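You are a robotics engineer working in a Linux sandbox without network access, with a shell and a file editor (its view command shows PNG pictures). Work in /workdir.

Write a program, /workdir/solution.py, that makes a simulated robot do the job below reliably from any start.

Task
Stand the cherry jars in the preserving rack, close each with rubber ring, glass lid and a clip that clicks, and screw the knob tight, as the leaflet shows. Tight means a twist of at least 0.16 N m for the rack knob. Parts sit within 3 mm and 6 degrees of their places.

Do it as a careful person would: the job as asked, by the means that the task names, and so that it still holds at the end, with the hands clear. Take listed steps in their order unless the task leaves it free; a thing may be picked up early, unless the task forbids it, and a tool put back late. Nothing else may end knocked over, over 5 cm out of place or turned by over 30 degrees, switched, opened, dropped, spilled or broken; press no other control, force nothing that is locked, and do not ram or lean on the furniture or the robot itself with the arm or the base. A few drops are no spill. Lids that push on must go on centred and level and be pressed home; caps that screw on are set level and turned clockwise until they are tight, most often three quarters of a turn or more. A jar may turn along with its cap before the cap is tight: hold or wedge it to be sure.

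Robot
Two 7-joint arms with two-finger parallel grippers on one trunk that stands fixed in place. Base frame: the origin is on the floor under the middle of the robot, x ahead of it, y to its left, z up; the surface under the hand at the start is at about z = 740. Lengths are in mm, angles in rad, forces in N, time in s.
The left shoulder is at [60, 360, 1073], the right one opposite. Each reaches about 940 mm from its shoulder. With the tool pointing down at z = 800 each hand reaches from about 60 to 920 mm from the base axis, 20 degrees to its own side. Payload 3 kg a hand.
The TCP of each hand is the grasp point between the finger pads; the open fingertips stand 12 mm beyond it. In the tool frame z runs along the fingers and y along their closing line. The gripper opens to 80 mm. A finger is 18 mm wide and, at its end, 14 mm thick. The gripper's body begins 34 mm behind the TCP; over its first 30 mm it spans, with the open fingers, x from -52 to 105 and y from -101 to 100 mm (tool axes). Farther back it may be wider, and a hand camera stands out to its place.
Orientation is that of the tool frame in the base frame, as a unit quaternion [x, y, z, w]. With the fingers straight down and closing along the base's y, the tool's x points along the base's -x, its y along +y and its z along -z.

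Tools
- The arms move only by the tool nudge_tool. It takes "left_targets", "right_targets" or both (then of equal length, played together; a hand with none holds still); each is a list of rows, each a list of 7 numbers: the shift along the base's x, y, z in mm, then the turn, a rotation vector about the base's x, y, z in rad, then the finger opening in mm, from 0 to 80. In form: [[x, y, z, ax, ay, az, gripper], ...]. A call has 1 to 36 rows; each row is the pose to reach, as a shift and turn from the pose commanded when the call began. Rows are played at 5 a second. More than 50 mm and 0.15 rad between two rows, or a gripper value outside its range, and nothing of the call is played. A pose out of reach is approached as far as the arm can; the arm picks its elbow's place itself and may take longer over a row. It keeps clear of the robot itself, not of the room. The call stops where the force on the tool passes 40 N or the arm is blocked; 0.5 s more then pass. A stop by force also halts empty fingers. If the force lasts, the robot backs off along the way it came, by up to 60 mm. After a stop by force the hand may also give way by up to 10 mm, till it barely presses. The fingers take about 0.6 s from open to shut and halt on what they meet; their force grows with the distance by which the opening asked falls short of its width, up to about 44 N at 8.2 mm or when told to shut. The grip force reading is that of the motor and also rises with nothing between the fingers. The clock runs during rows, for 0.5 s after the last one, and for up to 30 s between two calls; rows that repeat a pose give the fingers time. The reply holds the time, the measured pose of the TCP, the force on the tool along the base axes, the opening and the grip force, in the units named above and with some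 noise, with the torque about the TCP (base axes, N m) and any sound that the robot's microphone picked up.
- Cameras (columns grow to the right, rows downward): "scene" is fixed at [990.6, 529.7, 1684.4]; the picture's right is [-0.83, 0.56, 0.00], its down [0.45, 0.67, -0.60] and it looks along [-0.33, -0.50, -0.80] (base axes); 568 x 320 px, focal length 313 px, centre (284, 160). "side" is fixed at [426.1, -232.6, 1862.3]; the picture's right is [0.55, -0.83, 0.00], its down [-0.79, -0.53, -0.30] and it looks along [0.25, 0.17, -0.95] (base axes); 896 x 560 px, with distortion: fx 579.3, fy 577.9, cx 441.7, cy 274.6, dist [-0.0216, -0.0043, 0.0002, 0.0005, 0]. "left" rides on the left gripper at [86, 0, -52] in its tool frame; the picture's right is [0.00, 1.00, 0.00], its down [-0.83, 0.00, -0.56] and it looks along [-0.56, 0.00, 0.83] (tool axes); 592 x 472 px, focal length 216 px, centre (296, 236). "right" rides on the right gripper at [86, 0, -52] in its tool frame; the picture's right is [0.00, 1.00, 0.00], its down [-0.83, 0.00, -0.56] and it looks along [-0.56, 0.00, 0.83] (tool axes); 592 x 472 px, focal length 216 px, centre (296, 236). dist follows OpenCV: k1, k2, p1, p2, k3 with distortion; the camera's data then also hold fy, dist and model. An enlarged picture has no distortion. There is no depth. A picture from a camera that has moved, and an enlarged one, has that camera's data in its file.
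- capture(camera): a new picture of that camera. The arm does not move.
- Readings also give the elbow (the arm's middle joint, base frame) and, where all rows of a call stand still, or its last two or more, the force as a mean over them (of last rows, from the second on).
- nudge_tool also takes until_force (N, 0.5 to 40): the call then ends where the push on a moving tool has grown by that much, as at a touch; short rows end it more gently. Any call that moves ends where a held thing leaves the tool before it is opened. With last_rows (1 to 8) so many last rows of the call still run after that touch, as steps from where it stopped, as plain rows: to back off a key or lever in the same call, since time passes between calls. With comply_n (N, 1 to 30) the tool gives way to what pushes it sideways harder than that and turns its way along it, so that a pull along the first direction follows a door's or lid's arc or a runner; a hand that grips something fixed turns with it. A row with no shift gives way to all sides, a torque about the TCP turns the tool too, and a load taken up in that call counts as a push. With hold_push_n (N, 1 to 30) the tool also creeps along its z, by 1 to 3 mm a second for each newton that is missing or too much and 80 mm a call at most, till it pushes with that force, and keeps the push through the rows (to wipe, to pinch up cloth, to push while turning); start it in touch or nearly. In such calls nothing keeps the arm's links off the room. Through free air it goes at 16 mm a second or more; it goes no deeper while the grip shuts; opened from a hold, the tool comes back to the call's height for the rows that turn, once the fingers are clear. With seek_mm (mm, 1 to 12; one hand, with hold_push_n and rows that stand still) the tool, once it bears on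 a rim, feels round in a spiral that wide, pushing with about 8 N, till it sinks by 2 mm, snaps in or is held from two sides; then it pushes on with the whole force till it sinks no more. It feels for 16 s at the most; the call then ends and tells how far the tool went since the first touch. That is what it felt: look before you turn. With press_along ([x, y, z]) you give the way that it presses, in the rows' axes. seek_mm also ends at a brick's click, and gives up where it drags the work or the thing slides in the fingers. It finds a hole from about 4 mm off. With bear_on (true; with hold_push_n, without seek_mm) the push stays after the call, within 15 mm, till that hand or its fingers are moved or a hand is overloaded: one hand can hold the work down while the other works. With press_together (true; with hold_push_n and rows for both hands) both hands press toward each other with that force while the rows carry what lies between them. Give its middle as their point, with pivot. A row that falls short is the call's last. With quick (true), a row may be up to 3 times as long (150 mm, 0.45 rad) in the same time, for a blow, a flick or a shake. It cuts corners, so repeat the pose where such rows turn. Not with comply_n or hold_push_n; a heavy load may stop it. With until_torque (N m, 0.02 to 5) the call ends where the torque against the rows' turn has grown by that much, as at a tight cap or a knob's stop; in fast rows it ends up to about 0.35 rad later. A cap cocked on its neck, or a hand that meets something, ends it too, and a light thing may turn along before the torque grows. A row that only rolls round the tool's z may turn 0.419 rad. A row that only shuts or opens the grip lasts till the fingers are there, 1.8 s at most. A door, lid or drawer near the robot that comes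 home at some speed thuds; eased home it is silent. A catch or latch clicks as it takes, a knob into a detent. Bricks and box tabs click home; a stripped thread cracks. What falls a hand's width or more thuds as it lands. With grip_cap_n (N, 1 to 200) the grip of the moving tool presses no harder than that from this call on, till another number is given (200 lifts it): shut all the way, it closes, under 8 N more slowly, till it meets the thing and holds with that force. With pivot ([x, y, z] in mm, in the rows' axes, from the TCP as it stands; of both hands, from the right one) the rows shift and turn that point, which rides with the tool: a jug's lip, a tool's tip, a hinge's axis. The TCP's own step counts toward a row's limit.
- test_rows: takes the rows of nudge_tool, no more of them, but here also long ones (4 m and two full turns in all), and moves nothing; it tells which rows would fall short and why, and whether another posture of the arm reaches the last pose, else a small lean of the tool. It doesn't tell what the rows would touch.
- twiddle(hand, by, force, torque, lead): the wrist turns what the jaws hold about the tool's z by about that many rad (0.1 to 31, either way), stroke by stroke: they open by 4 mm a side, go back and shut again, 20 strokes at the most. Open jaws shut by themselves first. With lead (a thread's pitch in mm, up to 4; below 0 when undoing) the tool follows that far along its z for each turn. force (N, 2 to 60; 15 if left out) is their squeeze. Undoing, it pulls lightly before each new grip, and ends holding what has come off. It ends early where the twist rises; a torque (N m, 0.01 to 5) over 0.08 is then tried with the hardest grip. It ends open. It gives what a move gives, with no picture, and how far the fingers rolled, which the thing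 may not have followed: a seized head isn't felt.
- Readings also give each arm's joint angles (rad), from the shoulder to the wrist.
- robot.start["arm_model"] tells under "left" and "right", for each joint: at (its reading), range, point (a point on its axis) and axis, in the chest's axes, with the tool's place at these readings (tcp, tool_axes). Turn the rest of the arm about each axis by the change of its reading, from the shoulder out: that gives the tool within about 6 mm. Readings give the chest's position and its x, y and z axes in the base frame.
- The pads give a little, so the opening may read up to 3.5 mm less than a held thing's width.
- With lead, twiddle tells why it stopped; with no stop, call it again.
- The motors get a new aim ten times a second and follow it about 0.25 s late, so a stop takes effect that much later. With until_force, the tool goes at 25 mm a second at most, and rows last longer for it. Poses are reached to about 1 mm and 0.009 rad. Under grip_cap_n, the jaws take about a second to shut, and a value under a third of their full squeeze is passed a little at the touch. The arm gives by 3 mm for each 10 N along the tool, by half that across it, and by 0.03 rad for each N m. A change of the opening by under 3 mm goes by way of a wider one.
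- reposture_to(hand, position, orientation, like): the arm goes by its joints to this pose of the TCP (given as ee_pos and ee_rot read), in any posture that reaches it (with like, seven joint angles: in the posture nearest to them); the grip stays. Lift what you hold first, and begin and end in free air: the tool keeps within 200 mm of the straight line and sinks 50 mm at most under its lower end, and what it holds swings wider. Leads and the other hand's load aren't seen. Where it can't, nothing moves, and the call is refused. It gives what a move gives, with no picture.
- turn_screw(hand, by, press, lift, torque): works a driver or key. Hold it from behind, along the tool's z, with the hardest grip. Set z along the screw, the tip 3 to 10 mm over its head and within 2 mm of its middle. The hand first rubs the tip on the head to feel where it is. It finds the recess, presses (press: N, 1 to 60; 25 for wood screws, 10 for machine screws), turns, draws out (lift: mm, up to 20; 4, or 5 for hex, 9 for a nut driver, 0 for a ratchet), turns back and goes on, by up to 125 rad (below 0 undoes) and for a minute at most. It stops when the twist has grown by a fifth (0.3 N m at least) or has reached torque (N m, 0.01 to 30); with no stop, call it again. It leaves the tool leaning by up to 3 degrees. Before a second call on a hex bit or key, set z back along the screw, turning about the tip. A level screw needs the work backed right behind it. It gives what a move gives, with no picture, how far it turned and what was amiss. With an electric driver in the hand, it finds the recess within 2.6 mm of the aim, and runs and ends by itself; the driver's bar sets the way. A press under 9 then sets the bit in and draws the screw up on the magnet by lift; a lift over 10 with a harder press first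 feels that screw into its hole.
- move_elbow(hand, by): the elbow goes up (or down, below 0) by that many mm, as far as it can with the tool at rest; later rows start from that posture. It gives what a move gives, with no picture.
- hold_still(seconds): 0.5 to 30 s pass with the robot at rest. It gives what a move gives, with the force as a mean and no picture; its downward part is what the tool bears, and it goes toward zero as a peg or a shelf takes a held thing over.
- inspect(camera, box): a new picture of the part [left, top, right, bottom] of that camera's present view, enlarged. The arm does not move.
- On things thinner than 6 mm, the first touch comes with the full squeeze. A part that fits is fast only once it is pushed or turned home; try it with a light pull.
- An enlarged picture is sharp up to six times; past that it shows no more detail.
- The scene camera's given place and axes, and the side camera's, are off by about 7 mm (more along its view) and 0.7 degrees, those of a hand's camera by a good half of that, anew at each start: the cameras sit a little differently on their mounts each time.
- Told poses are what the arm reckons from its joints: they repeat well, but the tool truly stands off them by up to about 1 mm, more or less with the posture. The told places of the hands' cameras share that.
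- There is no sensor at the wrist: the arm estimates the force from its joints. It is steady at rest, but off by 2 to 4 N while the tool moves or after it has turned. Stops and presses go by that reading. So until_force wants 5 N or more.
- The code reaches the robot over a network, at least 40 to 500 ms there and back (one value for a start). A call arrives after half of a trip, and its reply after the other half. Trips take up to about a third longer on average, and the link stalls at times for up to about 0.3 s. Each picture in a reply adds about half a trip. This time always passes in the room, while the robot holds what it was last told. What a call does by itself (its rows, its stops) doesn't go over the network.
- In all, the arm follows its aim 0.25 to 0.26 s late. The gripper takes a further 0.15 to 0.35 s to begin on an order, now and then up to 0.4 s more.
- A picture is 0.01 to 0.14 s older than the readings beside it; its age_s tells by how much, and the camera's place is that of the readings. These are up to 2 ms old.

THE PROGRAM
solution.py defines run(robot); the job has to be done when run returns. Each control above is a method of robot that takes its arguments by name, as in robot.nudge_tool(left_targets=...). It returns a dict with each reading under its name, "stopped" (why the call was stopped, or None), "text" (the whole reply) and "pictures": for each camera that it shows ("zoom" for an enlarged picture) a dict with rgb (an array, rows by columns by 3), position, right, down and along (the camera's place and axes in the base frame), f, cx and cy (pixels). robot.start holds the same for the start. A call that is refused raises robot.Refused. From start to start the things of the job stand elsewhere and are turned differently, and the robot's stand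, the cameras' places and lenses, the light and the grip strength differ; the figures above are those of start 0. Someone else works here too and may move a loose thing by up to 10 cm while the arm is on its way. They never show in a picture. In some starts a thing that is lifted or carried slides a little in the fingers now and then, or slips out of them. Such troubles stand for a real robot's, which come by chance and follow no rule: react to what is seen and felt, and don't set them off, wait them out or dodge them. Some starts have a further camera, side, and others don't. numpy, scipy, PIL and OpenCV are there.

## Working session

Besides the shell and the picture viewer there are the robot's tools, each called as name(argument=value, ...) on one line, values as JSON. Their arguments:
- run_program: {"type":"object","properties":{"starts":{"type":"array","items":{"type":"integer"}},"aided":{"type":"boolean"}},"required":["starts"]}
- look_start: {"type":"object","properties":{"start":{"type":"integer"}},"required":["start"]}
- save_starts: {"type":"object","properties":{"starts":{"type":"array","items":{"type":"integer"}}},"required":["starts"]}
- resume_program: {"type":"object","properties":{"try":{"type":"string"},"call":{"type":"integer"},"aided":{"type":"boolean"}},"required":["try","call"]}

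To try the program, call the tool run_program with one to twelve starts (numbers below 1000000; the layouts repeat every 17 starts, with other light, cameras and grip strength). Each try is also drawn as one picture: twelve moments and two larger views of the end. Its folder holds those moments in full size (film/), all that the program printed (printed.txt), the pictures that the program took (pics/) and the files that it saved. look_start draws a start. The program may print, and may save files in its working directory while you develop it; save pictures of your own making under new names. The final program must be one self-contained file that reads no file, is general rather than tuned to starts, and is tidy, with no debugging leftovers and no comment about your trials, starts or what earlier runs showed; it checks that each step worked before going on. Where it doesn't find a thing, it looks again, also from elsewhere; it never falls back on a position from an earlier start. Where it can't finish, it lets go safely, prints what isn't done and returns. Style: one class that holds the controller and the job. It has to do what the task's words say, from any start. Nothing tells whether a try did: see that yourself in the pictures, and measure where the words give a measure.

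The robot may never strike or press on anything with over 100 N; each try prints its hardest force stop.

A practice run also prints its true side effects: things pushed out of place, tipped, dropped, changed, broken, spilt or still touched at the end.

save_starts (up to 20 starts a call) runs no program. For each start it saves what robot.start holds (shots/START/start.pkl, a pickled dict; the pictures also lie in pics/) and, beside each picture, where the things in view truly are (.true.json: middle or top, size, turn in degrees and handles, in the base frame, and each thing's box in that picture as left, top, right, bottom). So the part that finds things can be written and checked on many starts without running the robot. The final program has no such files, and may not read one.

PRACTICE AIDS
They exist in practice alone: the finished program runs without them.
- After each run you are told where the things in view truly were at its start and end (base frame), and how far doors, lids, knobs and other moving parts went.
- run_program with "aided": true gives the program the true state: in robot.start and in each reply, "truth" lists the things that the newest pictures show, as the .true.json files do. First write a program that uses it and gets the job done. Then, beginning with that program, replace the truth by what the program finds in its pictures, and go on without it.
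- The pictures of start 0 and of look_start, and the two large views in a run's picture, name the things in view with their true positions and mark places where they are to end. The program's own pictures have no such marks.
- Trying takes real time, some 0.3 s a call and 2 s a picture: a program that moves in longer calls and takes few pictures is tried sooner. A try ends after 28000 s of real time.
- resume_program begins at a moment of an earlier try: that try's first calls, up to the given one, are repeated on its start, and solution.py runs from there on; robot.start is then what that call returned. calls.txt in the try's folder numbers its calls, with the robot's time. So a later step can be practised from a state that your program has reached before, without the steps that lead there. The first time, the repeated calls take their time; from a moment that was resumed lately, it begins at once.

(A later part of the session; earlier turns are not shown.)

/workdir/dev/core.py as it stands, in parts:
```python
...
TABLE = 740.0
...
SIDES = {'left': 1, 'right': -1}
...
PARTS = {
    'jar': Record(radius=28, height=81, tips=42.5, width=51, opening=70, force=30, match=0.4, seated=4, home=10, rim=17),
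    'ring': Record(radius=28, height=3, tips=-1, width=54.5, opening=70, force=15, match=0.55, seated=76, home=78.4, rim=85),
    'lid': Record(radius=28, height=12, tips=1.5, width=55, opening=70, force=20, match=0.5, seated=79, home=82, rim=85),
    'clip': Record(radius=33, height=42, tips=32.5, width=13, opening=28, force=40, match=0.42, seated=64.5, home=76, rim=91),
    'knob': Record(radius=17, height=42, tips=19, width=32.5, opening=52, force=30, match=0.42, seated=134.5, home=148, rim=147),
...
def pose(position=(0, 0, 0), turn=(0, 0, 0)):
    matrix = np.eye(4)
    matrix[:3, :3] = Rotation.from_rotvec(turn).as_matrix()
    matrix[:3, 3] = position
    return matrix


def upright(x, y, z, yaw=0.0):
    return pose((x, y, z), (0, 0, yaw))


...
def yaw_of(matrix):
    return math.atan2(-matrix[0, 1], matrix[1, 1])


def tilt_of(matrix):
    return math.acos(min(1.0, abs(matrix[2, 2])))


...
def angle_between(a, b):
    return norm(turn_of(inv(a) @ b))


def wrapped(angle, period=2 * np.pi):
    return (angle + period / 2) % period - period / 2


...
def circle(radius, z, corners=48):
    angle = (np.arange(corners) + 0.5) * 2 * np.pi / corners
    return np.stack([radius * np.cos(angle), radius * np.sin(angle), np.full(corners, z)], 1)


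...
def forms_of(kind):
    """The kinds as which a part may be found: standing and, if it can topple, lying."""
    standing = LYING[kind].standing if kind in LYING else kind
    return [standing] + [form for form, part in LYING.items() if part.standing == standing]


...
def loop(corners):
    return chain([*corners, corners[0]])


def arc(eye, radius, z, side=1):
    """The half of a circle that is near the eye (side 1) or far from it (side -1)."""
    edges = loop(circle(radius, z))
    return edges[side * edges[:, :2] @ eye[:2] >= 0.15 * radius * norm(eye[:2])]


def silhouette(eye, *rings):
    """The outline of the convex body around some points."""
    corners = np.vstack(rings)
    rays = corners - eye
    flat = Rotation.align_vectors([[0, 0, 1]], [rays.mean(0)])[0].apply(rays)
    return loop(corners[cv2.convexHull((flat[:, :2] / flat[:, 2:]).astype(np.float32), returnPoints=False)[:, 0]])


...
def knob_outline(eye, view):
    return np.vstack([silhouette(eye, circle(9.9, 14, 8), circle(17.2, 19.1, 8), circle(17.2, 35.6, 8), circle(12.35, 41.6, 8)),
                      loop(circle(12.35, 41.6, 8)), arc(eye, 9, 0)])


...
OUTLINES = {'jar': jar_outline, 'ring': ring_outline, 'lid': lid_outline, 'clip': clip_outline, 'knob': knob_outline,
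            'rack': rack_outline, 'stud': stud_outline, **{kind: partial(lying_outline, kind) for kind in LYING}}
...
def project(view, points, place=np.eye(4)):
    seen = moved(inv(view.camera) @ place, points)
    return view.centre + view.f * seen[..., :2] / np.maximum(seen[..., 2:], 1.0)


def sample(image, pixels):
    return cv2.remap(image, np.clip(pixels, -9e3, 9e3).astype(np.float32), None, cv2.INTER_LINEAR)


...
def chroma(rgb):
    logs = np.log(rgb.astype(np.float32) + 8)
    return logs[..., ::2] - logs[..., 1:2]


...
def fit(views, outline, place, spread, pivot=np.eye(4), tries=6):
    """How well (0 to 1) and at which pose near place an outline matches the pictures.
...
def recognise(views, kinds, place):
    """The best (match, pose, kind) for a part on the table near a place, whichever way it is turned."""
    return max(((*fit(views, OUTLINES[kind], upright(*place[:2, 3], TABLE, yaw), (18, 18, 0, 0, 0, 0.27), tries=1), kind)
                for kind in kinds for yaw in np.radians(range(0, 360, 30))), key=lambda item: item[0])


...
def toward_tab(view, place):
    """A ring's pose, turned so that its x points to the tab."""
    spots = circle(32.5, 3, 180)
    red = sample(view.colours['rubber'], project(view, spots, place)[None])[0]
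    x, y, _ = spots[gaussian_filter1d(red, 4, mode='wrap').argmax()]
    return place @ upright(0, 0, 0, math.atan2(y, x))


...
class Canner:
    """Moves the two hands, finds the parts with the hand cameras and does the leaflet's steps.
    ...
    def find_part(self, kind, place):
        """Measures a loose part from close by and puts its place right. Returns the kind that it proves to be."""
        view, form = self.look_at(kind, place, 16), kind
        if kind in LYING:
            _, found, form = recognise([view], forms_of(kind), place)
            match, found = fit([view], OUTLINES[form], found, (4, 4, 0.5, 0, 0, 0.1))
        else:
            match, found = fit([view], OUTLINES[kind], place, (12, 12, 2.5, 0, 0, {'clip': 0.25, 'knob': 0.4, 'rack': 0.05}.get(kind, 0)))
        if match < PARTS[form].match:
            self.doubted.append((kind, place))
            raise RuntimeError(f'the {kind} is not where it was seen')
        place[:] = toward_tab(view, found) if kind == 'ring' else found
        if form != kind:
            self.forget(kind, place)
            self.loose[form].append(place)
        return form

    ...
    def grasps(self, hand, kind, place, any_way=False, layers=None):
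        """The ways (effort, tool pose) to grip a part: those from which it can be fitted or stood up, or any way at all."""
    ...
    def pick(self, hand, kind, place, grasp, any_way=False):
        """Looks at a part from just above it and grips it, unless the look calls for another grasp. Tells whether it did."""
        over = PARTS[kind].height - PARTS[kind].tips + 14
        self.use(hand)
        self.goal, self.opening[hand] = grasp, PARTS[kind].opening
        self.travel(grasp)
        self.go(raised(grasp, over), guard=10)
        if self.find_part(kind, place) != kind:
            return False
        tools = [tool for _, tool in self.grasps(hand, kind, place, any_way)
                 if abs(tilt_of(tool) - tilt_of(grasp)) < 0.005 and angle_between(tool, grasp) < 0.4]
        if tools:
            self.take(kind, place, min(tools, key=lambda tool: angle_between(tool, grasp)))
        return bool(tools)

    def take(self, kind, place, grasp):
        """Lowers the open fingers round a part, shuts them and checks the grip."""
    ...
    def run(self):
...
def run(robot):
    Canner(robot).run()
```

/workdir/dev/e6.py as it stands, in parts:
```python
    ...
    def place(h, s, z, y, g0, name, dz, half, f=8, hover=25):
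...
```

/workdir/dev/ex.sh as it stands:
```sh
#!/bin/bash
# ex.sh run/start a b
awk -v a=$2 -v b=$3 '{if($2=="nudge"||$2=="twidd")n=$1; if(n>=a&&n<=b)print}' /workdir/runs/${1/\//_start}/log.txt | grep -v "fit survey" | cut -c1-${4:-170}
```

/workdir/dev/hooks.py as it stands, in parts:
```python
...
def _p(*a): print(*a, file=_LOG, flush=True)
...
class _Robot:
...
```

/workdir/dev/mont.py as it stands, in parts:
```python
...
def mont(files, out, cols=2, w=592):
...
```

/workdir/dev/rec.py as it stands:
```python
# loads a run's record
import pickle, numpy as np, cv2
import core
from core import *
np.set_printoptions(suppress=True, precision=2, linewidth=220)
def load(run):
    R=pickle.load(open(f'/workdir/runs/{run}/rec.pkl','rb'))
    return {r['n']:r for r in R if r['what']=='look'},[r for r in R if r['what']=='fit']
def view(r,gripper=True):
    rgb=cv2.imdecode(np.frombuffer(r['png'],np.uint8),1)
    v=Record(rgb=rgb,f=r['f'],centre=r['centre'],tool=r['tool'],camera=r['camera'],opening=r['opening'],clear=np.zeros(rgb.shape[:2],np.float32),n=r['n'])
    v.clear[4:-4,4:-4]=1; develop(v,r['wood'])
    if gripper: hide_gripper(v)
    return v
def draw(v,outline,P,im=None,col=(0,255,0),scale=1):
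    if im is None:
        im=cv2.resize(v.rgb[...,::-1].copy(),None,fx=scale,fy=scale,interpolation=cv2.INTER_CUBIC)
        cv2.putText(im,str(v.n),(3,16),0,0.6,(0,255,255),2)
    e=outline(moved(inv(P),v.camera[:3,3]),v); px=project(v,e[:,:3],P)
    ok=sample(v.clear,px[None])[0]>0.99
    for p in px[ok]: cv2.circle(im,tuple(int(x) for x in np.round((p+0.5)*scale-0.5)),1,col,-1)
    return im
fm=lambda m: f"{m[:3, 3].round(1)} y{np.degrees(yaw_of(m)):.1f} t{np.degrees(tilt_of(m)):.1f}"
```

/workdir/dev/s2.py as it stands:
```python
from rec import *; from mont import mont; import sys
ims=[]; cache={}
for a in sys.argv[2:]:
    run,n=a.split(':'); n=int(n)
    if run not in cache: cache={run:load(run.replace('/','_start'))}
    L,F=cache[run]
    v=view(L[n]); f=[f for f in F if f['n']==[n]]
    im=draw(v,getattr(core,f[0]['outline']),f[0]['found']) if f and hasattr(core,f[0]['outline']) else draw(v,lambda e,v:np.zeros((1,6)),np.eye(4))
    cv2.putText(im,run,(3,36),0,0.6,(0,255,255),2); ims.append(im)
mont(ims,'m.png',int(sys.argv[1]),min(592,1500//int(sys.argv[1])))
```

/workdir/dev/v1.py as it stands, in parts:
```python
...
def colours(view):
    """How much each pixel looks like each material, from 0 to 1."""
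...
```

```bash
cd /workdir/dev; grep -n -E "^(pick|fetch|set_down|take|survey|put_on)" ../runs/019_start66/log.txt | cut -c1-130 | sed -n '1,40p'; grep -c "^pick" ../runs/019_start66/log.txt; tail -22 ../runs/019_start66/log.txt | cut -c1-140
```

```text
7:survey 0
75:pick left jar [616.1 336.9 740. ] y0.0 t0.0 [616.1 336.9 794.5] y-0.0 t0.0
79:take jar [613.3 336.1 739.5] y0.0 t0.0 [613.3 336.1 794. ] y-0.0 t0.0
84:put_on jar 3
99:pick left jar [717.  287.6 740. ] y0.0 t0.0 [717.  287.6 794.5] y10.0 t0.0
104:take jar [713.7 288.4 739.6] y0.0 t0.0 [713.7 288.4 794.1] y10.0 t0.0
109:put_on jar 0
124:pick left jar [668.3 179.1 740. ] y0.0 t0.0 [668.3 179.1 794.5] y-20.0 t0.0
129:take jar [666.3 178.6 739.7] y0.0 t0.0 [666.3 178.6 794.2] y-20.0 t0.0
134:put_on jar 2
149:pick left jar [445.5 258.1 740. ] y0.0 t0.0 [445.5 258.1 794.5] y-20.0 t0.0
154:take jar [443.5 257.1 739.7] y-0.0 t0.0 [443.5 257.1 794.2] y-20.0 t0.0
159:put_on jar 1
174:pick left ring [ 374.7 -199.   756. ] y105.0 t0.0 [ 374.7 -199.   767. ] y-98.9 t0.0
179:take ring [ 374.6 -196.5  756.3] y12.0 t0.0 [ 374.6 -196.5  767.3] y-111.6 t0.0
184:put_on ring 3
199:pick left ring [ 373.2 -124.2  756. ] y43.0 t0.0 [ 373.2 -124.2  767. ] y-96.1 t0.0
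204:pick left ring [ 372.8 -121.9  756.4] y-6.0 t0.0 [ 372.8 -121.9  767.4] y-64.4 t0.0
209:take ring [ 371.7 -122.   756.1] y-7.0 t0.0 [ 371.7 -122.   767.1] y-64.9 t0.0
214:put_on ring 0
229:pick left ring [ 375.9 -273.8  756. ] y9.0 t0.0 [ 375.9 -273.8  767. ] y-113.1 t0.0
234:pick left ring [ 376.5 -271.7  756.2] y142.0 t0.0 [ 376.5 -271.7  767.2] y-80.4 t0.0
239:pick left ring [ 375.1 -271.5  756.4] y7.0 t0.0 [ 375.1 -271.5  767.4] y-114.1 t0.0
244:pick left ring [ 376.4 -271.7  756.2] y144.0 t0.0 [ 376.4 -271.7  767.2] y-79.4 t0.0
249:pick left ring [ 375.  -271.7  756.1] y7.0 t0.0 [ 375.  -271.7  767.1] y-114.1 t0.0
254:pick left ring [ 376.4 -271.6  756.4] y142.0 t0.0 [ 376.4 -271.6  767.4] y-80.4 t0.0
259:pick left ring [ 375.1 -271.4  756.2] y7.0 t0.0 [ 375.1 -271.4  767.2] y-114.1 t0.0
264:pick left ring [ 376.3 -271.6  756.4] y144.0 t0.0 [ 376.3 -271.6  767.4] y-79.4 t0.0
269:pick left ring [ 375.  -271.7  756.2] y7.0 t0.0 [ 375.  -271.7  767.2] y-114.1 t0.0
274:pick left ring [ 376.3 -271.8  756.4] y142.0 t0.0 [ 376.3 -271.8  767.4] y-80.4 t0.0
279:pick left ring [ 375.3 -271.7  756.4] y7.0 t0.0 [ 375.3 -271.7  767.4] y-114.1 t0.0
284:pick left ring [ 376.4 -271.6  756.2] y144.0 t0.0 [ 376.4 -271.6  767.2] y-79.4 t0.0
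289:pick left ring [ 375.1 -271.7  756.3] y7.0 t0.0 [ 375.1 -271.7  767.3] y-114.1 t0.0
294:pick left ring [ 376.4 -271.6  756.4] y142.0 t0.0 [ 376.4 -271.6  767.4] y-80.4 t0.0
299:pick left ring [ 375.1 -271.6  756.3] y7.0 t0.0 [ 375.1 -271.6  767.3] y-114.1 t0.0
304:pick left ring [ 376.4 -271.9  756.4] y144.0 t0.0 [ 376.4 -271.9  767.4] y-79.4 t0.0
309:pick left ring [ 375.  -271.7  756.3] y7.0 t0.0 [ 375.  -271.7  767.3] y-114.1 t0.0
314:pick left ring [ 376.5 -271.4  756.5] y144.0 t0.0 [ 376.5 -271.4  767.5] y-79.4 t0.0
319:pick left ring [ 375.  -271.8  756.3] y7.0 t0.0 [ 375.  -271.8  767.3] y-114.1 t0.0
324:pick left ring [ 376.3 -271.5  756.3] y142.0 t0.0 [ 376.3 -271.5  767.3] y-80.4 t0.0
80
pick left ring [ 375.  -271.6  756.4] y7.0 t0.0 [ 375.  -271.6  767.4] y-114.1 t0.0
    423 nudge 1179.1 l [376.4, -271.2, 926.7] F [-1.1, -0.5, 0.8] w 70.3 0.1 J0.3 
    424 nudge 1181.2 l [374.9, -272.0, 927.2] F [-0.4, -0.9, -0.4] w 70.3 0.0 J0.1 
    425 nudge 1187.8 l [375.0, -271.5, 785.6] F [-0.6, 1.5, 0.8] w 70.3 0.0 J0.2 
  fit pick ring_outline [426] q0.80 [ 376.5 -271.5  756.3] y7.0 t0.0 d [ 1.51 -0.09 -0.12] [-0.  0. -0.]
pick left ring [ 376.5 -271.5  756.3] y144.0 t0.0 [ 376.5 -271.5  767.3] y-79.4 t0.0
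    427 nudge 1190.9 l [375.4, -271.2, 927.0] F [-0.4, 1.5, -0.2] w 70.3 0.1 J0.1 
    428 nudge 1192.9 l [376.5, -271.6, 926.8] F [1.9, 1.8, 0.8] w 70.3 0.0 J0.3 
    429 nudge 1199.6 l [376.2, -271.8, 784.9] F [-1.1, -0.8, -0.2] w 70.3 0.1 J0.4 
  fit pick ring_outline [430] q0.80 [ 375.1 -271.6  756.3] y144.0 t0.0 d [ 1.16  0.87 -0.04] [ 0.  0. -0.]
pick left ring [ 375.1 -271.6  756.3] y7.0 t0.0 [ 375.1 -271.6  767.3] y-114.1 t0.0
    431 nudge 1202.5 l [377.1, -271.6, 927.7] F [-1.0, -1.1, -1.0] w 70.3 0.0 J0.3 
    432 nudge 1204.6 l [375.5, -271.7, 926.6] F [-1.7, 1.1, -2.7] w 70.3 0.0 J0.1 
    433 nudge 1211.2 l [374.4, -271.4, 785.3] F [1.3, -1.0, 0.8] w 70.3 0.1 J0.2 
  fit pick ring_outline [434] q0.79 [ 376.1 -271.8  756.4] y7.0 t0.0 d [ 0.99 -0.35  0.11] [-0.  0. -0.]
free_hand
    435 nudge 1214.3 l [374.0, -271.6, 927.3] F [1.9, -2.2, 1.0] w 70.3 0.0 J0.1 
    436 nudge 1215.9 l [374.5, -271.7, 1027.6] F [0.3, -1.5, 1.0] w 70.3 0.1 J0.0 
    437 nudge 1220.9 l [449.8, 560.3, 1149.4] F [-4.3, -1.4, 3.4] w 70.3 0.1 J-0.2 
    438 nudge 1222.1 r [450.4, -560.0, 1150.5] F [0.0, 0.3, -1.7] w 70.3 0.1 J0.9 
    439 nudge 1223.3 r [450.4, -560.0, 1150.5] F [-0.4, 0.2, -1.7] w 70.3 0.0 J0.9 
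END [2, 1, 1, 2] False calls 439 sim 1223.3 real 1496
```

```bash
cd /workdir/dev; ./ex.sh 019/67 388 465 140 | grep -v -E "^   (jar|ring|lid|clip)$" | grep -v "nudge.*, 11[45][0-9]\.[0-9]\] F" | head -70
```

```text
    388 nudge 858.9 r [776.1, -441.6, 926.2] F [0.2, -0.3, -1.1] w 52.1 0.1 J0.8 
    389 nudge 864.5 r [775.5, -441.3, 808.8] F [-0.2, -0.5, -0.1] w 52.1 0.2 J0.7 
  fit pick knob_outline [390] q0.64 [ 776.5 -440.4  740.2] y4.4 t0.0 d [0.79 1.09 0.22] [-0.    0.    4.35]
take knob [ 776.5 -440.4  740.2] y4.4 t0.0 [ 776.5 -440.4  771.2] y4.4 t0.0
    391 nudge 867.1 r [777.0, -440.7, 808.5] F [0.6, -0.6, -0.8] w 52.1 0.1 J0.7 
    392 nudge 868.1 r [776.0, -439.9, 798.3] F [0.2, 0.5, 0.5] w 52.1 0.0 J0.7 
    393 nudge 870.9 r [776.7, -440.2, 770.6] F [1.1, -0.3, 0.8] w 52.1 0.1 J0.7 
    394 nudge 872.5 r [776.8, -440.2, 770.8] F [0.8, 0.1, 0.3] w 32.5 20.0 J0.7 
put_on knob 0
    395 nudge 874.6 r [776.6, -440.6, 942.5] F [1.6, -1.3, 1.6] w 0.0 14.5 J0.8 stopped in row 7 (right hand): the held thing left the tool;
SETBACK 395 the right hand did not get clear: stopped in row 7 (right hand): the held thing left the tool; the commanded pose is now the mea
free_hand
    396 nudge 875.6 r [776.6, -440.7, 942.5] F [0.6, -0.6, 0.8] w 0.0 15.1 J0.8 
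    397 nudge 877.2 r [776.6, -440.7, 942.5] F [1.5, -1.0, 1.1] w 30.1 0.1 J0.8 
survey 2
    405 repos 889.4 r [450.4, -560.4, 1150.6] F [0.3, -2.4, 0.2] w 30.1 0.0 J0.0 
  table [787.3 -52.2 740. ] y-0.0 t0.0 leaflet [930. -54. 740.] y2.0 t0.0 rack [669.5 -49.7 740. ] y-0.3 t0.0
   knob
   lying knob [ 800.5 -530.   740. ] y169.3 t0.0
stand_up lying knob [ 800.5 -530.   740. ] y169.3 t0.0
pick right lying knob [ 800.5 -530.   740. ] y169.3 t0.0 [ 786.  -527.2  762.9] y-10.7 t27.5
    413 repos 912.7 l [450.0, 560.8, 1150.0] F [1.1, 1.5, 0.1] w 25.1 0.0 J0.7 
    414 nudge 916.1 r [784.8, -528.3, 929.4] F [-0.7, 0.1, -1.1] w 52.1 0.2 J0.0 
    415 nudge 922.8 r [786.5, -526.5, 799.9] F [-0.3, -0.9, 0.6] w 52.1 0.0 J-0.1 
  fit pick recognise lying knob q0.48 [ 794.6 -534.   740. ] y94.3 t0.0
  fit pick lying knob [416] q0.52 [ 794.2 -533.9  740.3] y94.2 t0.0 d [0.06 0.41 0.33] [ 0.    0.   -0.11]
stand_up lying knob [ 794.2 -533.9  740.3] y94.2 t0.0
pick right lying knob [ 794.2 -533.9  740.3] y94.2 t0.0 [ 793.1 -519.2  763.2] y-85.8 t27.5
    417 nudge 931.9 r [786.2, -527.2, 929.9] F [-0.6, -0.3, 0.4] w 52.1 0.1 J0.0 
    418 nudge 934.9 r [793.1, -518.9, 929.9] F [-1.0, -3.2, 0.9] w 52.1 0.0 J1.3 
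    419 nudge 940.9 r [793.1, -518.8, 800.7] F [0.5, -1.1, 0.0] w 52.1 0.0 J1.1 
  fit pick recognise lying knob q0.35 [ 800.5 -525.8  740. ] y-166.8 t0.0
  fit pick lying knob [420] q0.35 [ 800.6 -526.   739.9] y-166.7 t0.0 d [-0.01  0.18 -0.12] [ 0.   -0.    0.06]
SETBACK 420 the lying knob is not where it was seen
free_hand
    421 nudge 950.8 r [792.7, -518.6, 929.8] F [0.1, 0.6, 0.0] w 52.1 0.1 J1.3 
survey 3
    423 repos 956.6 r [449.5, -560.8, 1150.9] F [2.1, 3.4, -0.1] w 52.1 0.0 J0.1 
  table [787.6 -50.4 740. ] y-0.0 t0.0 leaflet [930. -54. 740.] y2.0 t0.0 rack [668.3 -51.2 740. ] y0.0 t0.0
   knob [ 786.9 -518.3  740. ] y0.0 t0.0
pick right knob [ 786.9 -518.3  740. ] y0.0 t0.0 [ 786.9 -518.3  771. ] y0.0 t0.0
    438 nudge 993.3 r [786.4, -518.2, 926.5] F [3.0, 2.3, -0.4] w 52.1 0.1 J0.2 
    439 nudge 998.9 r [787.3, -518.5, 808.1] F [0.9, 1.1, 0.0] w 52.1 0.0 J0.2 
  fit pick knob_outline [440] q0.35 [ 784.9 -525.5  734.9] y6.3 t0.0 d [-1.99 -7.25 -5.06] [ 0.   -0.    6.32]
SETBACK 440 the knob is not where it was seen
free_hand
    441 nudge 1002.3 r [787.2, -518.5, 927.7] F [1.1, 1.7, 1.0] w 52.1 0.0 J0.2 
survey 4
  table [787.  -50.7 740. ] y-0.0 t0.0 leaflet [924. -54. 740.] y2.0 t0.0 rack [668.4 -51.3 740. ] y0.2 t0.0
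   knob
   lying knob [ 800.4 -530.6  740. ] y165.0 t0.0
stand_up lying knob [ 800.4 -530.6  740. ] y165.0 t0.0
pick right lying knob [ 800.4 -530.6  740. ] y165.0 t0.0 [ 786.1 -526.8  762.9] y-15.0 t27.5
    456 repos 1038.1 l [450.0, 560.3, 1149.5] F [0.7, 0.0, 0.2] w 25.1 0.1 J0.7 
    457 nudge 1040.7 r [785.9, -526.2, 929.6] F [-0.7, 1.1, 0.5] w 52.1 0.0 J0.6 
    458 nudge 1046.7 r [786.6, -526.9, 801.0] F [-0.2, -0.4, 0.7] w 52.1 0.0 J0.3 
  fit pick recognise lying knob q0.47 [ 794.4 -534.   740. ] y94.3 t0.0
  fit pick lying knob [459] q0.48 [ 794.2 -533.9  740.2] y94.3 t0.0 d [0.06 0.26 0.15] [-0.    0.   -0.03]
stand_up lying knob [ 794.2 -533.9  740.2] y94.3 t0.0
pick right lying knob [ 794.2 -533.9  740.2] y94.3 t0.0 [ 793.1 -519.2  763. ] y-85.7 t27.5
    460 nudge 1056.9 r [786.5, -527.1, 930.1] F [0.3, 0.3, 0.1] w 52.1 0.0 J0.6 
    461 nudge 1059.7 r [792.8, -519.4, 929.5] F [-0.2, -2.9, 0.1] w 52.1 0.2 J1.6 
    462 nudge 1065.7 r [793.0, -519.3, 800.1] F [0.4, 0.9, -1.1] w 52.1 0.1 J1.4 
  fit pick recognise lying knob q0.33 [ 800.7 -525.8  740. ] y-167.9 t0.0
  fit pick lying knob [463] q0.36 [ 800.8 -525.3  739.8] y-165.3 t0.0 d [-0.21 -0.47 -0.18] [0.   0.   2.62]
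SETBACK 463 the lying knob is not where it was seen
free_hand
    464 nudge 1076.4 r [793.4, -518.5, 930.1] F [-1.1, -0.4, -0.9] w 52.1 0.0 J1.6 
survey 5
    466 repos 1082.9 r [450.5, -560.1, 1149.9] F [1.7, 3.5, -1.0] w 52.1 0.1 J0.0 
```

```bash
cd /workdir/dev; python3 s2.py 3 019/67:416 019/67:420 019/67:440 019/66:426 019/66:430 019/73:28; ./ex.sh 019/73 82 90 150
```

```text
    82 nudge 214.0 l [339.5, 315.4, 926.8] F [-0.2, -0.4, -1.6] w 69.8 0.0 J1.4 
    83 nudge 218.0 l [340.0, 315.4, 846.7] F [0.5, 0.2, -0.5] w 69.8 0.1 J2.1 
  fit pick jar_outline [84] q0.56 [337.7 315.1 740.2] y-0.0 t0.0 d [-1.91 -0.35  0.15] [-0. -0. -0.]
take jar [337.7 315.1 740.2] y-0.0 t0.0 [337.7 315.1 794.7] y-10.0 t0.0
    85 nudge 220.3 l [338.1, 315.8, 846.7] F [1.3, 0.0, -0.1] w 69.8 0.0 J2.1 
    86 nudge 221.3 l [338.0, 314.8, 837.3] F [-0.1, 0.6, 0.6] w 69.8 0.0 J2.2 
    87 nudge 222.9 l [337.9, 314.8, 822.2] F [0.7, 0.7, -1.5] w 69.8 0.2 J2.4  left hand out of reach, approached as far as the arm can: row 5 (row 5:
SETBACK 87 the fingers met something on their way round the jar
free_hand
    88 nudge 224.6 l [337.7, 315.2, 926.9] F [0.6, 1.2, -1.2] w 69.8 0.0 J1.7 
survey 2
    89 nudge 227.0 l [449.7, 559.8, 1150.0] F [0.9, 0.2, -0.4] w 69.8 0.0 J1.8 
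    90 repos 229.0 l [449.9, 559.9, 1149.8] F [0.4, 0.4, -0.7] w 69.8 0.0 J0.5 
```

View /workdir/dev/m.png

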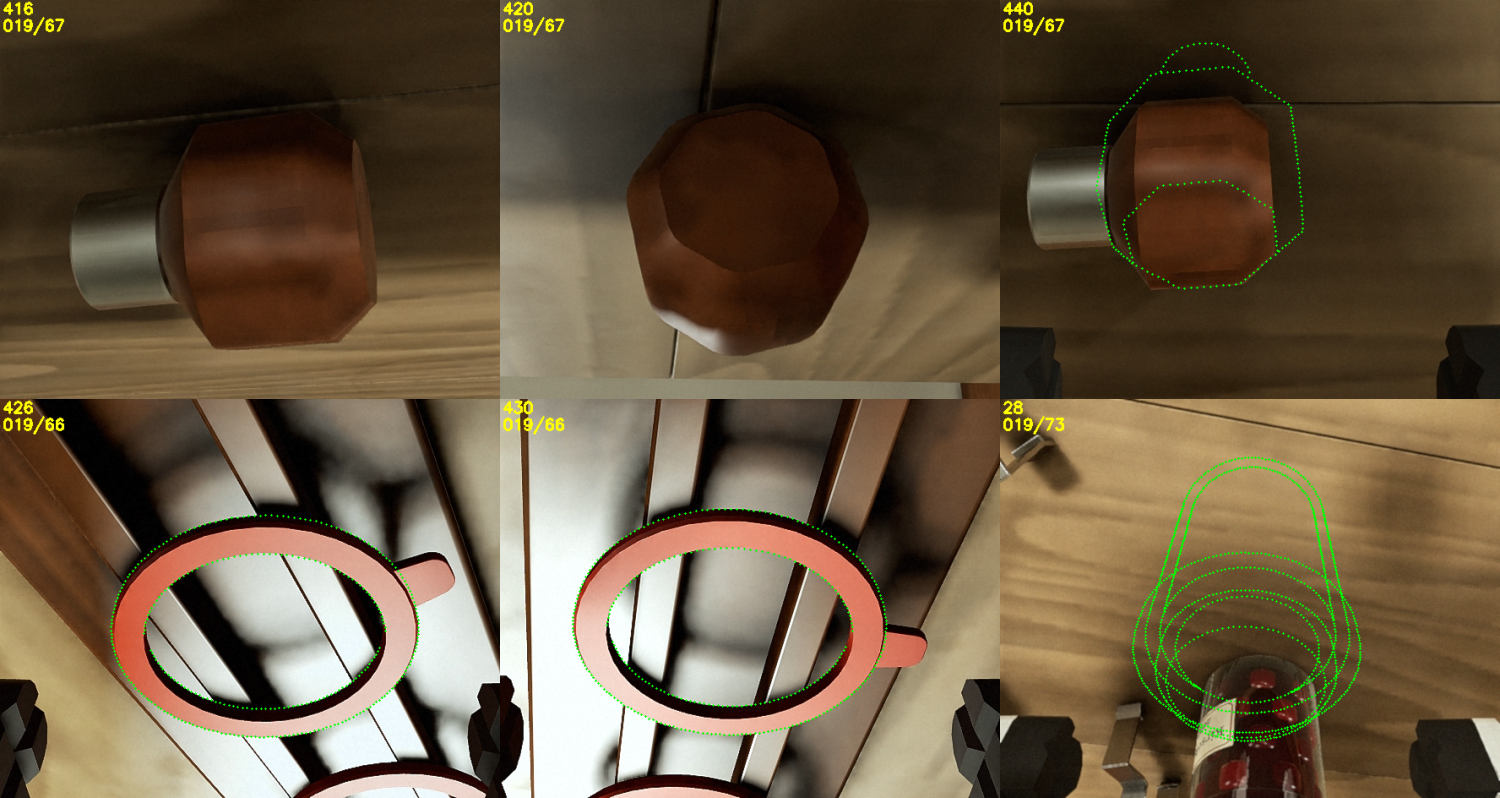

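```bash
cd /workdir/dev; cat > tab.py <<'E'
from rec import *; import glob,sys,os
def tab_new(view, place):
    rim, beyond = (np.log(sample(view.rgb, project(view, circle(radius, 3, 180), place)[None])[0] + 20.0) for radius in (25, 32.5))
    unlike = gaussian_filter1d(np.minimum(norm((beyond - rim) @ W, axis=1), 0.5), 2, mode='wrap')
    score = np.minimum(np.roll(unlike, 9), np.roll(unlike, -9)) - 2 * unlike
    x, y, _ = circle(1, 0, 180)[score.argmax()]
    return place @ upright(0, 0, 0, math.atan2(y, x)), score
W=np.array([[1,-1,0],[1,0,-1],[.2,.2,.2]]).T
data=[]
if not os.path.exists('tab.pkl'):
    for d in sorted(glob.glob('/workdir/runs/01[2489]_*')):
        if not os.path.exists(d+'/rec.pkl'): continue
        L,F=load(d.split('/')[-1]); k=0
        for f in F:
            if f['outline']=='ring_outline' and f['stack'][-1]=='pick' and f['q']>0.55 and k<9:
                data.append((d.split('/')[-1],L[f['n'][0]],f['found'])); k+=1
    pickle.dump(data,open('tab.pkl','wb'))
data=pickle.load(open('tab.pkl','rb')); print(len(data))
ms=[];ds=[]
for d,r,P in data:
    v=view(r); a=toward_tab(v,P); b,s=tab_new(v,P); diff=np.degrees(wrapped(yaw_of(a)-yaw_of(b)))
    far=np.abs((np.arange(180)-s.argmax()+90)%180-90)>12; m=s.max()-s[far].max(); ms.append(m); ds.append(diff)
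    if abs(diff)>5 or m<0.2: print(d,r['n'],'old %.0f new %.0f'%(np.degrees(yaw_of(a)),np.degrees(yaw_of(b))),'best %.2f margin %.2f'%(s.max(),m))
print(np.percentile(ms,[0,5,50]),np.percentile(np.abs(ds),[50,90]))
E
python3 tab.py
```

```text
229
012_start39 149 old -8 new -14 best 0.19 margin 0.48
019_start66 146 old 142 new 8 best 0.10 margin 0.24
019_start66 154 old 144 new 6 best 0.06 margin 0.17
019_start66 162 old 144 new 6 best 0.07 margin 0.28
[0.17 0.44 0.81] [0. 2.]
```

```bash
cd /workdir/dev; cat > kn.py <<'E'
from rec import *; from mont import mont
L,F=load('019_start67'); P=upright(794.2,-533.9,740.2,np.radians(94.2)); ims=[]
for n in (416,420,440,459,463,510):
    v=view(L[n]); q,Q=fit([v],OUTLINES['lying knob'],P,(4,4,0.5,0,0,0.1)); r=recognise([v],forms_of('knob'),upright(800,-530,740)); print(n,round(q,2),fm(Q),'|',round(r[0],2),fm(r[1]),r[2])
    ims.append(draw(v,OUTLINES['lying knob'],Q))
mont(ims,'m.png',3,500)
E
python3 kn.py
```

```text
416 0.52 [ 794.2 -533.9  740.4] y94.2 t0.0 | 0.49 [ 794.8 -534.   740. ] y94.3 t0.0 lying knob
420 0.35 [ 794.1 -534.   740. ] y94.2 t0.0 | 0.35 [ 800.7 -525.1  740. ] y-165.9 t0.0 lying knob
440 0.57 [ 794.5 -533.9  740.4] y94.8 t0.0 | 0.56 [ 794.8 -533.9  740. ] y94.8 t0.0 lying knob
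459 0.48 [ 794.1 -533.9  740.2] y94.2 t0.0 | 0.47 [ 794.4 -534.   740. ] y94.4 t0.0 lying knob
463 0.33 [ 794.2 -533.9  740.1] y94.0 t0.0 | 0.33 [ 800.1 -525.2  740. ] y-156.9 t0.0 lying knob
510 0.45 [ 795.  -533.9  740.4] y93.9 t0.0 | 0.43 [ 795.3 -534.   740. ] y94.7 t0.0 lying knob
```

View /workdir/dev/m.png

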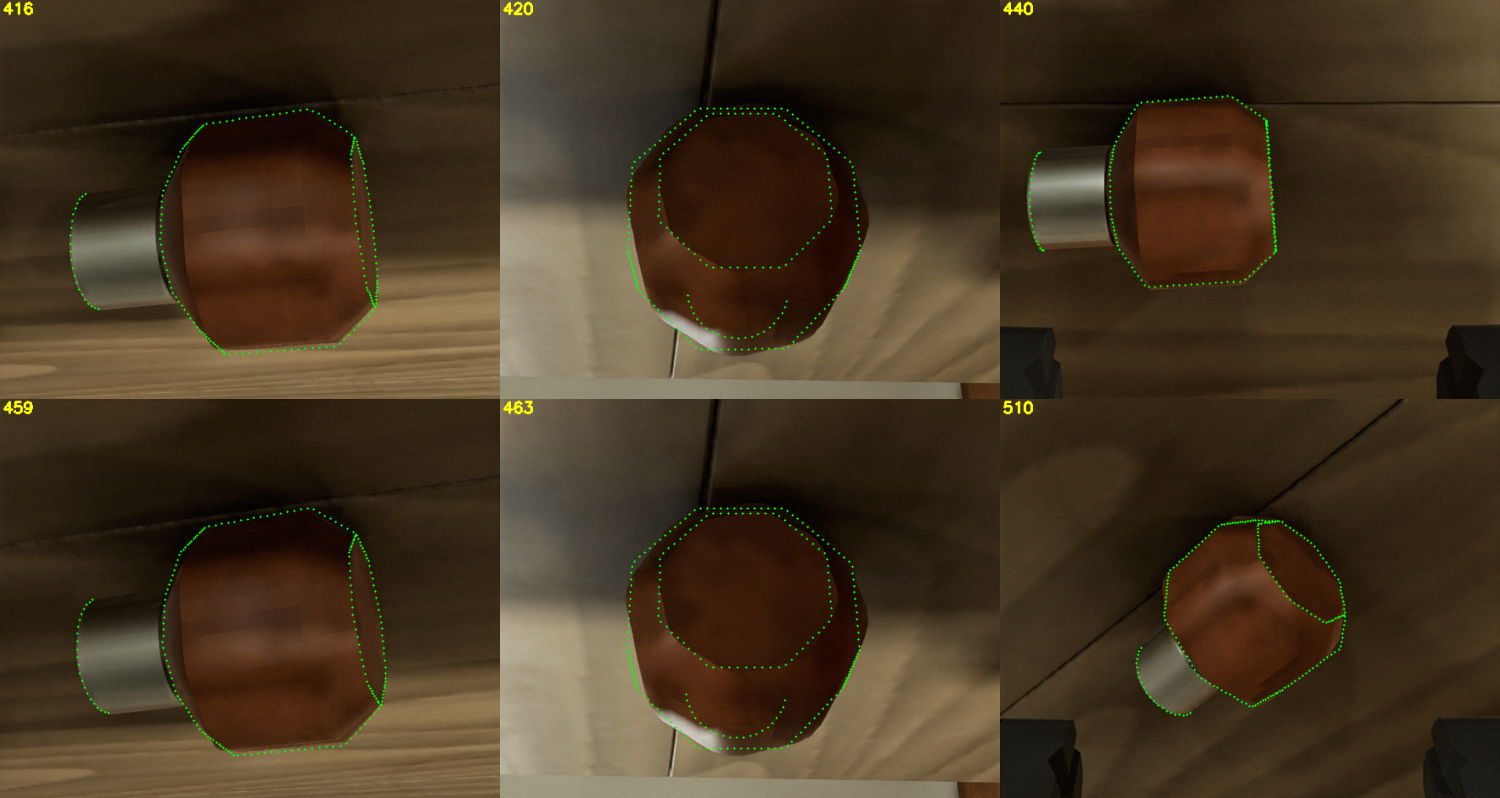

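```bash
cd /workdir/dev; ls t_*.py; python3 - <<'E'
s=open('head.py').read()
def rep(a,b):
    global s
    assert s.count(a)==1,(s.count(a),a)
    s=s.replace(a,b)
rep('''    """A ring's pose, turned so that its x points to the tab."""
    spots = circle(32.5, 3, 180)
    red = sample(view.colours['rubber'], project(view, spots, place)[None])[0]
    x, y, _ = spots[gaussian_filter1d(red, 4, mode='wrap').argmax()]
''','''    """A ring's pose, turned so that its x points to the tab: the one short stretch outside the ring that has its colour."""
    ring, outside = (sample(view.rgb, project(view, circle(radius, 3, 180), place)[None])[0] for radius in (25, 32.5))
    unlike = norm(chroma(outside) - chroma(ring), axis=1) + 0.5 * np.abs(np.log((outside.mean(1) + 20) / (ring.mean(1) + 20)))
    unlike = gaussian_filter1d(np.minimum(unlike, 0.5), 2, mode='wrap')
    x, y, _ = circle(1, 0, 180)[np.argmax(np.minimum(np.roll(unlike, 9), np.roll(unlike, -9)) - 2 * unlike)]
''')
rep('''    return np.vstack([silhouette(eye, circle(9.9, 14, 8), circle(17.2, 19.1, 8), circle(17.2, 35.6, 8), circle(12.35, 41.6, 8)),
                      loop(circle(12.35, 41.6, 8)), arc(eye, 9, 0)])
''','''    head = silhouette(eye, circle(9.9, 14, 8), circle(17.2, 19.1, 8), circle(17.2, 35.6, 8), circle(12.35, 41.6, 8))
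    top, foot = loop(circle(12.35, 41.6, 8)), silhouette(eye, circle(9, 0), circle(9, 12))
    passing = foot[:, :2] + (eye[:2] - foot[:, :2]) * (19.1 - foot[:, 2:3]) / max(eye[2], 20)
    return np.vstack([head, top[:len(top) * (eye[2] > 45)], foot[(foot[:, 2] < 12) & (norm(passing, axis=1) > 17.2)]])
''')
rep('''    """The best (match, pose, kind) for a part on the table near a place, whichever way it is turned."""
    return max(((*fit(views, OUTLINES[kind], upright(*place[:2, 3], TABLE, yaw), (18, 18, 0, 0, 0, 0.27), tries=1), kind)
                for kind in kinds for yaw in np.radians(range(0, 360, 30))), key=lambda item: item[0])
''','''    """The best (match, pose, kind) for a part on the table near a place, whichever way it is turned or has rolled."""
    found = []
    for kind in kinds:
        middle, roll = pose((0, 0, PARTS[kind].height / 2)), 0.4 * (kind == 'lying knob')
        rough = [fit(views, OUTLINES[kind], upright(*place[:2, 3], TABLE, yaw), (18, 18, 0, roll, 0, 0.27), middle, tries=1)
                 for yaw in np.radians(range(0, 360, 30))]
        for _, start in sorted(rough, key=lambda item: -item[0])[:3]:
            match, at = fit(views, OUTLINES[kind], start, (4, 4, 0.5, roll, 0, 0.1), middle, tries=3)
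            found.append((match, upright(*(at @ middle)[:2, 3], TABLE, math.atan2(at[1, 0], at[0, 0])), kind))
    return max(found, key=lambda item: item[0])
''')
open('head.py','w').write(s)
s=open('job.py').read()
rep('''            _, found, form = recognise([view], forms_of(kind), place)
            match, found = fit([view], OUTLINES[form], found, (4, 4, 0.5, 0, 0, 0.1))
''','''            match, found, form = recognise([view], forms_of(kind), place)
''')
open('job.py','w').write(s)
E
cat head.py job.py > core.py
cat > kn.py <<'E'
from rec import *; import time
L,F=load('019_start67')
for n in (416,420,440,459,463,510):
    v=view(L[n]); t=time.time(); r=recognise([v],forms_of('knob'),upright(800,-530,740)); s=fit([v],knob_outline,upright(790,-522,740),(12,12,2.5,0,0,0.4)); print(n,round(r[0],2),fm(r[1]),r[2],round(time.time()-t),'as standing',round(s[0],2))
E
python3 kn.py
cat > kn2.py <<'E'
from rec import *; import glob,collections
D=collections.defaultdict(list)
for d in sorted(glob.glob('/workdir/runs/019_*')):
    L,F=load(d.split('/')[-1])
    for f in F:
        if f['outline']=='knob_outline' and f['q']>0.5 and len(f['n'])==1:
            v=view(L[f['n'][0]]); q,P=fit([v],knob_outline,f['place'],f['spread'],*f['args']); D[f['stack'][-1]].append((round(f['q'],2),round(q,2),round(norm(P[:3,3]-f['found'][:3,3]),1)))
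for k,v in D.items(): print(k,*[f'{a}>{b}({c})' for a,b,c in v])
E
python3 kn2.py; sed -i 's/a=toward_tab(v,P); b,s=tab_new(v,P)/a=toward_tab(v,P); b,s=tab_new(v,P)/' tab.py; python3 tab.py
```

```text
t_lying.py
416 0.64 [ 794.2 -533.9  740. ] y94.2 t0.0 lying knob 14 as standing 0.31
420 0.51 [ 794.4 -532.4  740. ] y94.2 t0.0 lying knob 16 as standing 0.29
440 0.61 [ 794.6 -534.   740. ] y95.8 t0.0 lying knob 15 as standing 0.33
459 0.61 [ 794.1 -533.9  740. ] y94.0 t0.0 lying knob 15 as standing 0.31
463 0.5 [ 793.4 -519.7  740. ] y-84.6 t0.0 lying knob 16 as standing 0.26
510 0.65 [ 794.4 -533.7  740. ] y94.1 t0.0 lying knob 15 as standing 0.27
pick 0.63>0.63(0.0) 0.59>0.59(0.0) 0.58>0.57(0.0) 0.58>0.58(0.0) 0.64>0.63(0.1) 0.62>0.63(0.0) 0.58>0.57(0.0) 0.57>0.57(0.0) 0.59>0.58(0.1) 0.62>0.61(0.0) 0.57>0.57(0.0) 0.6>0.6(0.0) 0.6>0.6(0.0)
measure_load 0.7>0.7(0.0) 0.59>0.59(0.0) 0.65>0.64(0.0) 0.68>0.68(0.1) 0.69>0.69(0.0) 0.69>0.69(0.1) 0.7>0.71(0.0) 0.65>0.64(0.1) 0.68>0.68(0.1) 0.68>0.67(0.1) 0.66>0.65(0.0)
find_fitted 0.65>0.65(0.0) 0.58>0.59(0.0) 0.58>0.58(0.0) 0.63>0.62(0.0) 0.63>0.63(0.0) 0.6>0.6(0.0) 0.61>0.61(0.0) 0.61>0.61(0.0) 0.59>0.59(0.0) 0.62>0.62(0.0)
229
019_start66 154 old 6 new 6 best 0.06 margin 0.17
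[0.17 0.44 0.81] [0. 0.]
```

```bash
cd /workdir/dev; python3 - <<'E'
s=open('head.py').read()
def rep(a,b):
    global s
    assert s.count(a)==1,(s.count(a),a)
    s=s.replace(a,b)
rep('''    """The best (match, pose, kind) for a part on the table near a place, whichever way it is turned or has rolled."""''',
'''    """The best (match, pose, kind) for a part on the table near a place. In doubt it is taken to be turned like that place."""''')
rep('''                 for yaw in np.radians(range(0, 360, 30))]
''','''                 for yaw in yaw_of(place) + np.radians(range(0, 360, 30))]
''')
rep('''        for _, start in sorted(rough, key=lambda item: -item[0])[:3]:
''','''        for _, start in rough[:1] + sorted(rough[1:], key=lambda item: -item[0])[:2]:
''')
rep('''    return max(found, key=lambda item: item[0])
''','''    return max(found, key=lambda item: item[0] + 0.05 * (angle_between(item[1], place) < 0.3))
''')
open('head.py','w').write(s)
s=open('job.py').read()
rep('''        if self.find_part(kind, place) != kind:
            return False
        tools = [tool for _, tool in self.grasps(hand, kind, place, any_way)
                 if abs(tilt_of(tool) - tilt_of(grasp)) < 0.005 and angle_between(tool, grasp) < 0.4]
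        if tools:
            self.take(kind, place, min(tools, key=lambda tool: angle_between(tool, grasp)))
''','''        ways = self.grasps(hand, kind, place, any_way) if self.find_part(kind, place) == kind else []
        tools = [tool for _, tool in ways if abs(tilt_of(tool) - tilt_of(grasp)) < 0.005 and angle_between(tool, grasp) < 0.4]
        if tools:
            self.take(kind, place, min(tools, key=lambda tool: angle_between(tool, grasp)))
        else:
            self.failed.append(grasp)
''')
open('job.py','w').write(s)
E
cat head.py job.py > core.py
cat > t_resume.py <<'E'


# ---- practice harness: takes up a resumed try with the given layers
def _resume(robot, layers, hand):
    r = _Robot(robot)
    start = dict(robot.start)
    start['pictures'] = {h: robot.capture(camera=h)['pictures'][h] for h in SIDES}
    start['left_joint angles'], start['right_joint angles'] = [0.099, -0.026, 0.131, 2.105, 0.005, 1.063, 0.229], [0.161, 0.171, 0.08, 1.948, -0.016, 1.023, 0.248]
    r.start = start
    job = _S.job = Canner(r); job.reading = robot.start
    job.layers, job.hand = list(layers), hand
    job.opening = {h: robot.start[h + '_grip_width'] for h in SIDES}
    s0 = job.survey; job.survey = lambda attempt: s0(attempt + 1)
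    return job
def _go(job):
    t = time.time()
    try: job.run()
    except BaseException: _p('CRASH', traceback.format_exc()); print('CRASH'); raise
    finally:
        _p('END', job.layers, job.tight, 'calls', _S.n, 'sim', job.reading['t'], 'real', round(time.time() - t)); pickle.dump(_REC, open('rec.pkl', 'wb'))
E
(cat core.py hooks.py t_resume.py; echo "def run(robot): _go(_resume(robot, FULL, 'right'))") > ../solution.py; sed -i 's/upright(800,-530,740)/upright(800,-530,740,np.radians(94 if n in (420,463) else 169))/' kn.py; python3 kn.py
```

```text
416 0.57 [ 794.1 -534.   740. ] y94.3 t0.0 lying knob 15 as standing 0.31
420 0.52 [ 794.4 -532.4  740. ] y94.2 t0.0 lying knob 16 as standing 0.29
440 0.6 [ 794.7 -534.2  740. ] y93.1 t0.0 lying knob 14 as standing 0.33
459 0.52 [ 793.8 -533.9  740. ] y94.7 t0.0 lying knob 13 as standing 0.31
463 0.51 [ 794.5 -532.5  740. ] y94.3 t0.0 lying knob 16 as standing 0.26
510 0.58 [ 794.5 -533.8  740. ] y94.3 t0.0 lying knob 15 as standing 0.27
```

resume_program(try="019_start67", call=397)

```text
start 67: the program ran to its end; ended at 1044 s after 76 calls; force stops 0; side effects: pj knob is still touched; picture: runs/020_start67/film.png
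truly, at the start (base frame, mm): preserving rack middle [668.0, -50.0, 813.0], turned -90.0 degrees; small cherry jar middle [700.0, 162.0, 780.0], turned -128.0 degrees; rubber jar ring middle [557.0, -283.0, 757.0], turned -15.0 degrees; glass jar lid middle [697.0, -232.0, 746.0], turned -50.0 degrees; small cherry jar middle [830.0, 38.0, 780.0], turned -64.0 degrees; rubber jar ring middle [551.0, -356.0, 757.0], turned 5.0 degrees; glass jar lid middle [823.0, -153.0, 746.0], turned -146.0 degrees; small cherry jar middle [658.0, 352.0, 780.0], turned -155.0 degrees; rubber jar ring middle [545.0, -431.0, 757.0], turned 0.0 degrees; glass jar lid middle [722.0, -333.0, 746.0], turned -177.0 degrees; small cherry jar middle [516.0, 52.0, 780.0], turned -21.0 degrees; rubber jar ring middle [538.0, -507.0, 757.0], turned -20.0 degrees; glass jar lid middle [664.0, -523.0, 746.0], turned 2.0 degrees; spring clip middle [569.0, 208.0, 761.0], turned 61.0 degrees; spring clip middle [792.0, 154.0, 761.0], turned 162.0 degrees; spring clip middle [880.0, 177.0, 761.0], turned 58.0 degrees
truly, at the end (base frame, mm): preserving rack middle [668.0, -50.0, 813.0], turned -90.0 degrees; small cherry jar middle [622.0, -3.0, 784.0], turned -109.0 degrees; rubber jar ring middle [619.0, -1.0, 817.0], turned 149.0 degrees; glass jar lid middle [622.0, -2.0, 825.0], turned -82.0 degrees; small cherry jar middle [622.0, -95.0, 784.0], turned -35.0 degrees; rubber jar ring middle [719.0, -1.0, 817.0], turned 33.0 degrees; glass jar lid middle [623.0, -95.0, 825.0], turned 81.0 degrees; small cherry jar middle [715.0, -4.0, 784.0], turned 115.0 degrees; rubber jar ring middle [627.0, -92.0, 817.0], turned 30.0 degrees; glass jar lid middle [715.0, -3.0, 825.0], turned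 -169.0 degrees; small cherry jar middle [715.0, -96.0, 784.0], turned -61.0 degrees; rubber jar ring middle [712.0, -94.0, 817.0], turned 142.0 degrees; glass jar lid middle [715.0, -96.0, 825.0], turned 21.0 degrees; spring clip middle [715.0, -96.0, 826.0], turned 90.0 degrees; spring clip middle [622.0, -3.0, 826.0], turned 90.0 degrees; spring clip middle [622.0, -95.0, 826.0], turned 90.0 degrees
setback 39 the right hand did not get to its goal: out of reach
setback 42 the right hand did not get to its goal: out of reach
setback 44 the right hand did not get to its goal: out of reach
setback 46 the right hand did not get to its goal: out of reach
setback 48 the right hand did not get to its goal: out of reach
setback 50 the right hand did not get to its goal: out of reach
setback 52 the right hand did not get to its goal: out of reach
setback 54 the right hand did not get to its goal: out of reach
setback 56 the right hand did not get to its goal: out of reach
setback 58 the right hand did not get to its goal: out of reach
setback 60 the right hand did not get to its goal: out of reach
setback 62 the right hand did not get to its goal: out of reach
setback 64 the right hand did not get to its goal: out of reach
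setback 66 the right hand did not get to its goal: out of reach
setback 68 the right hand did not get to its goal: out of reach
setback 70 the right hand did not get to its goal: out of reach
setback 72 the right hand did not get to its goal: out of reach
setback 74 the right hand did not get to its goal: out of reach
Not done:
1 x knob
the right hand did not get to its goal: out of reach
```

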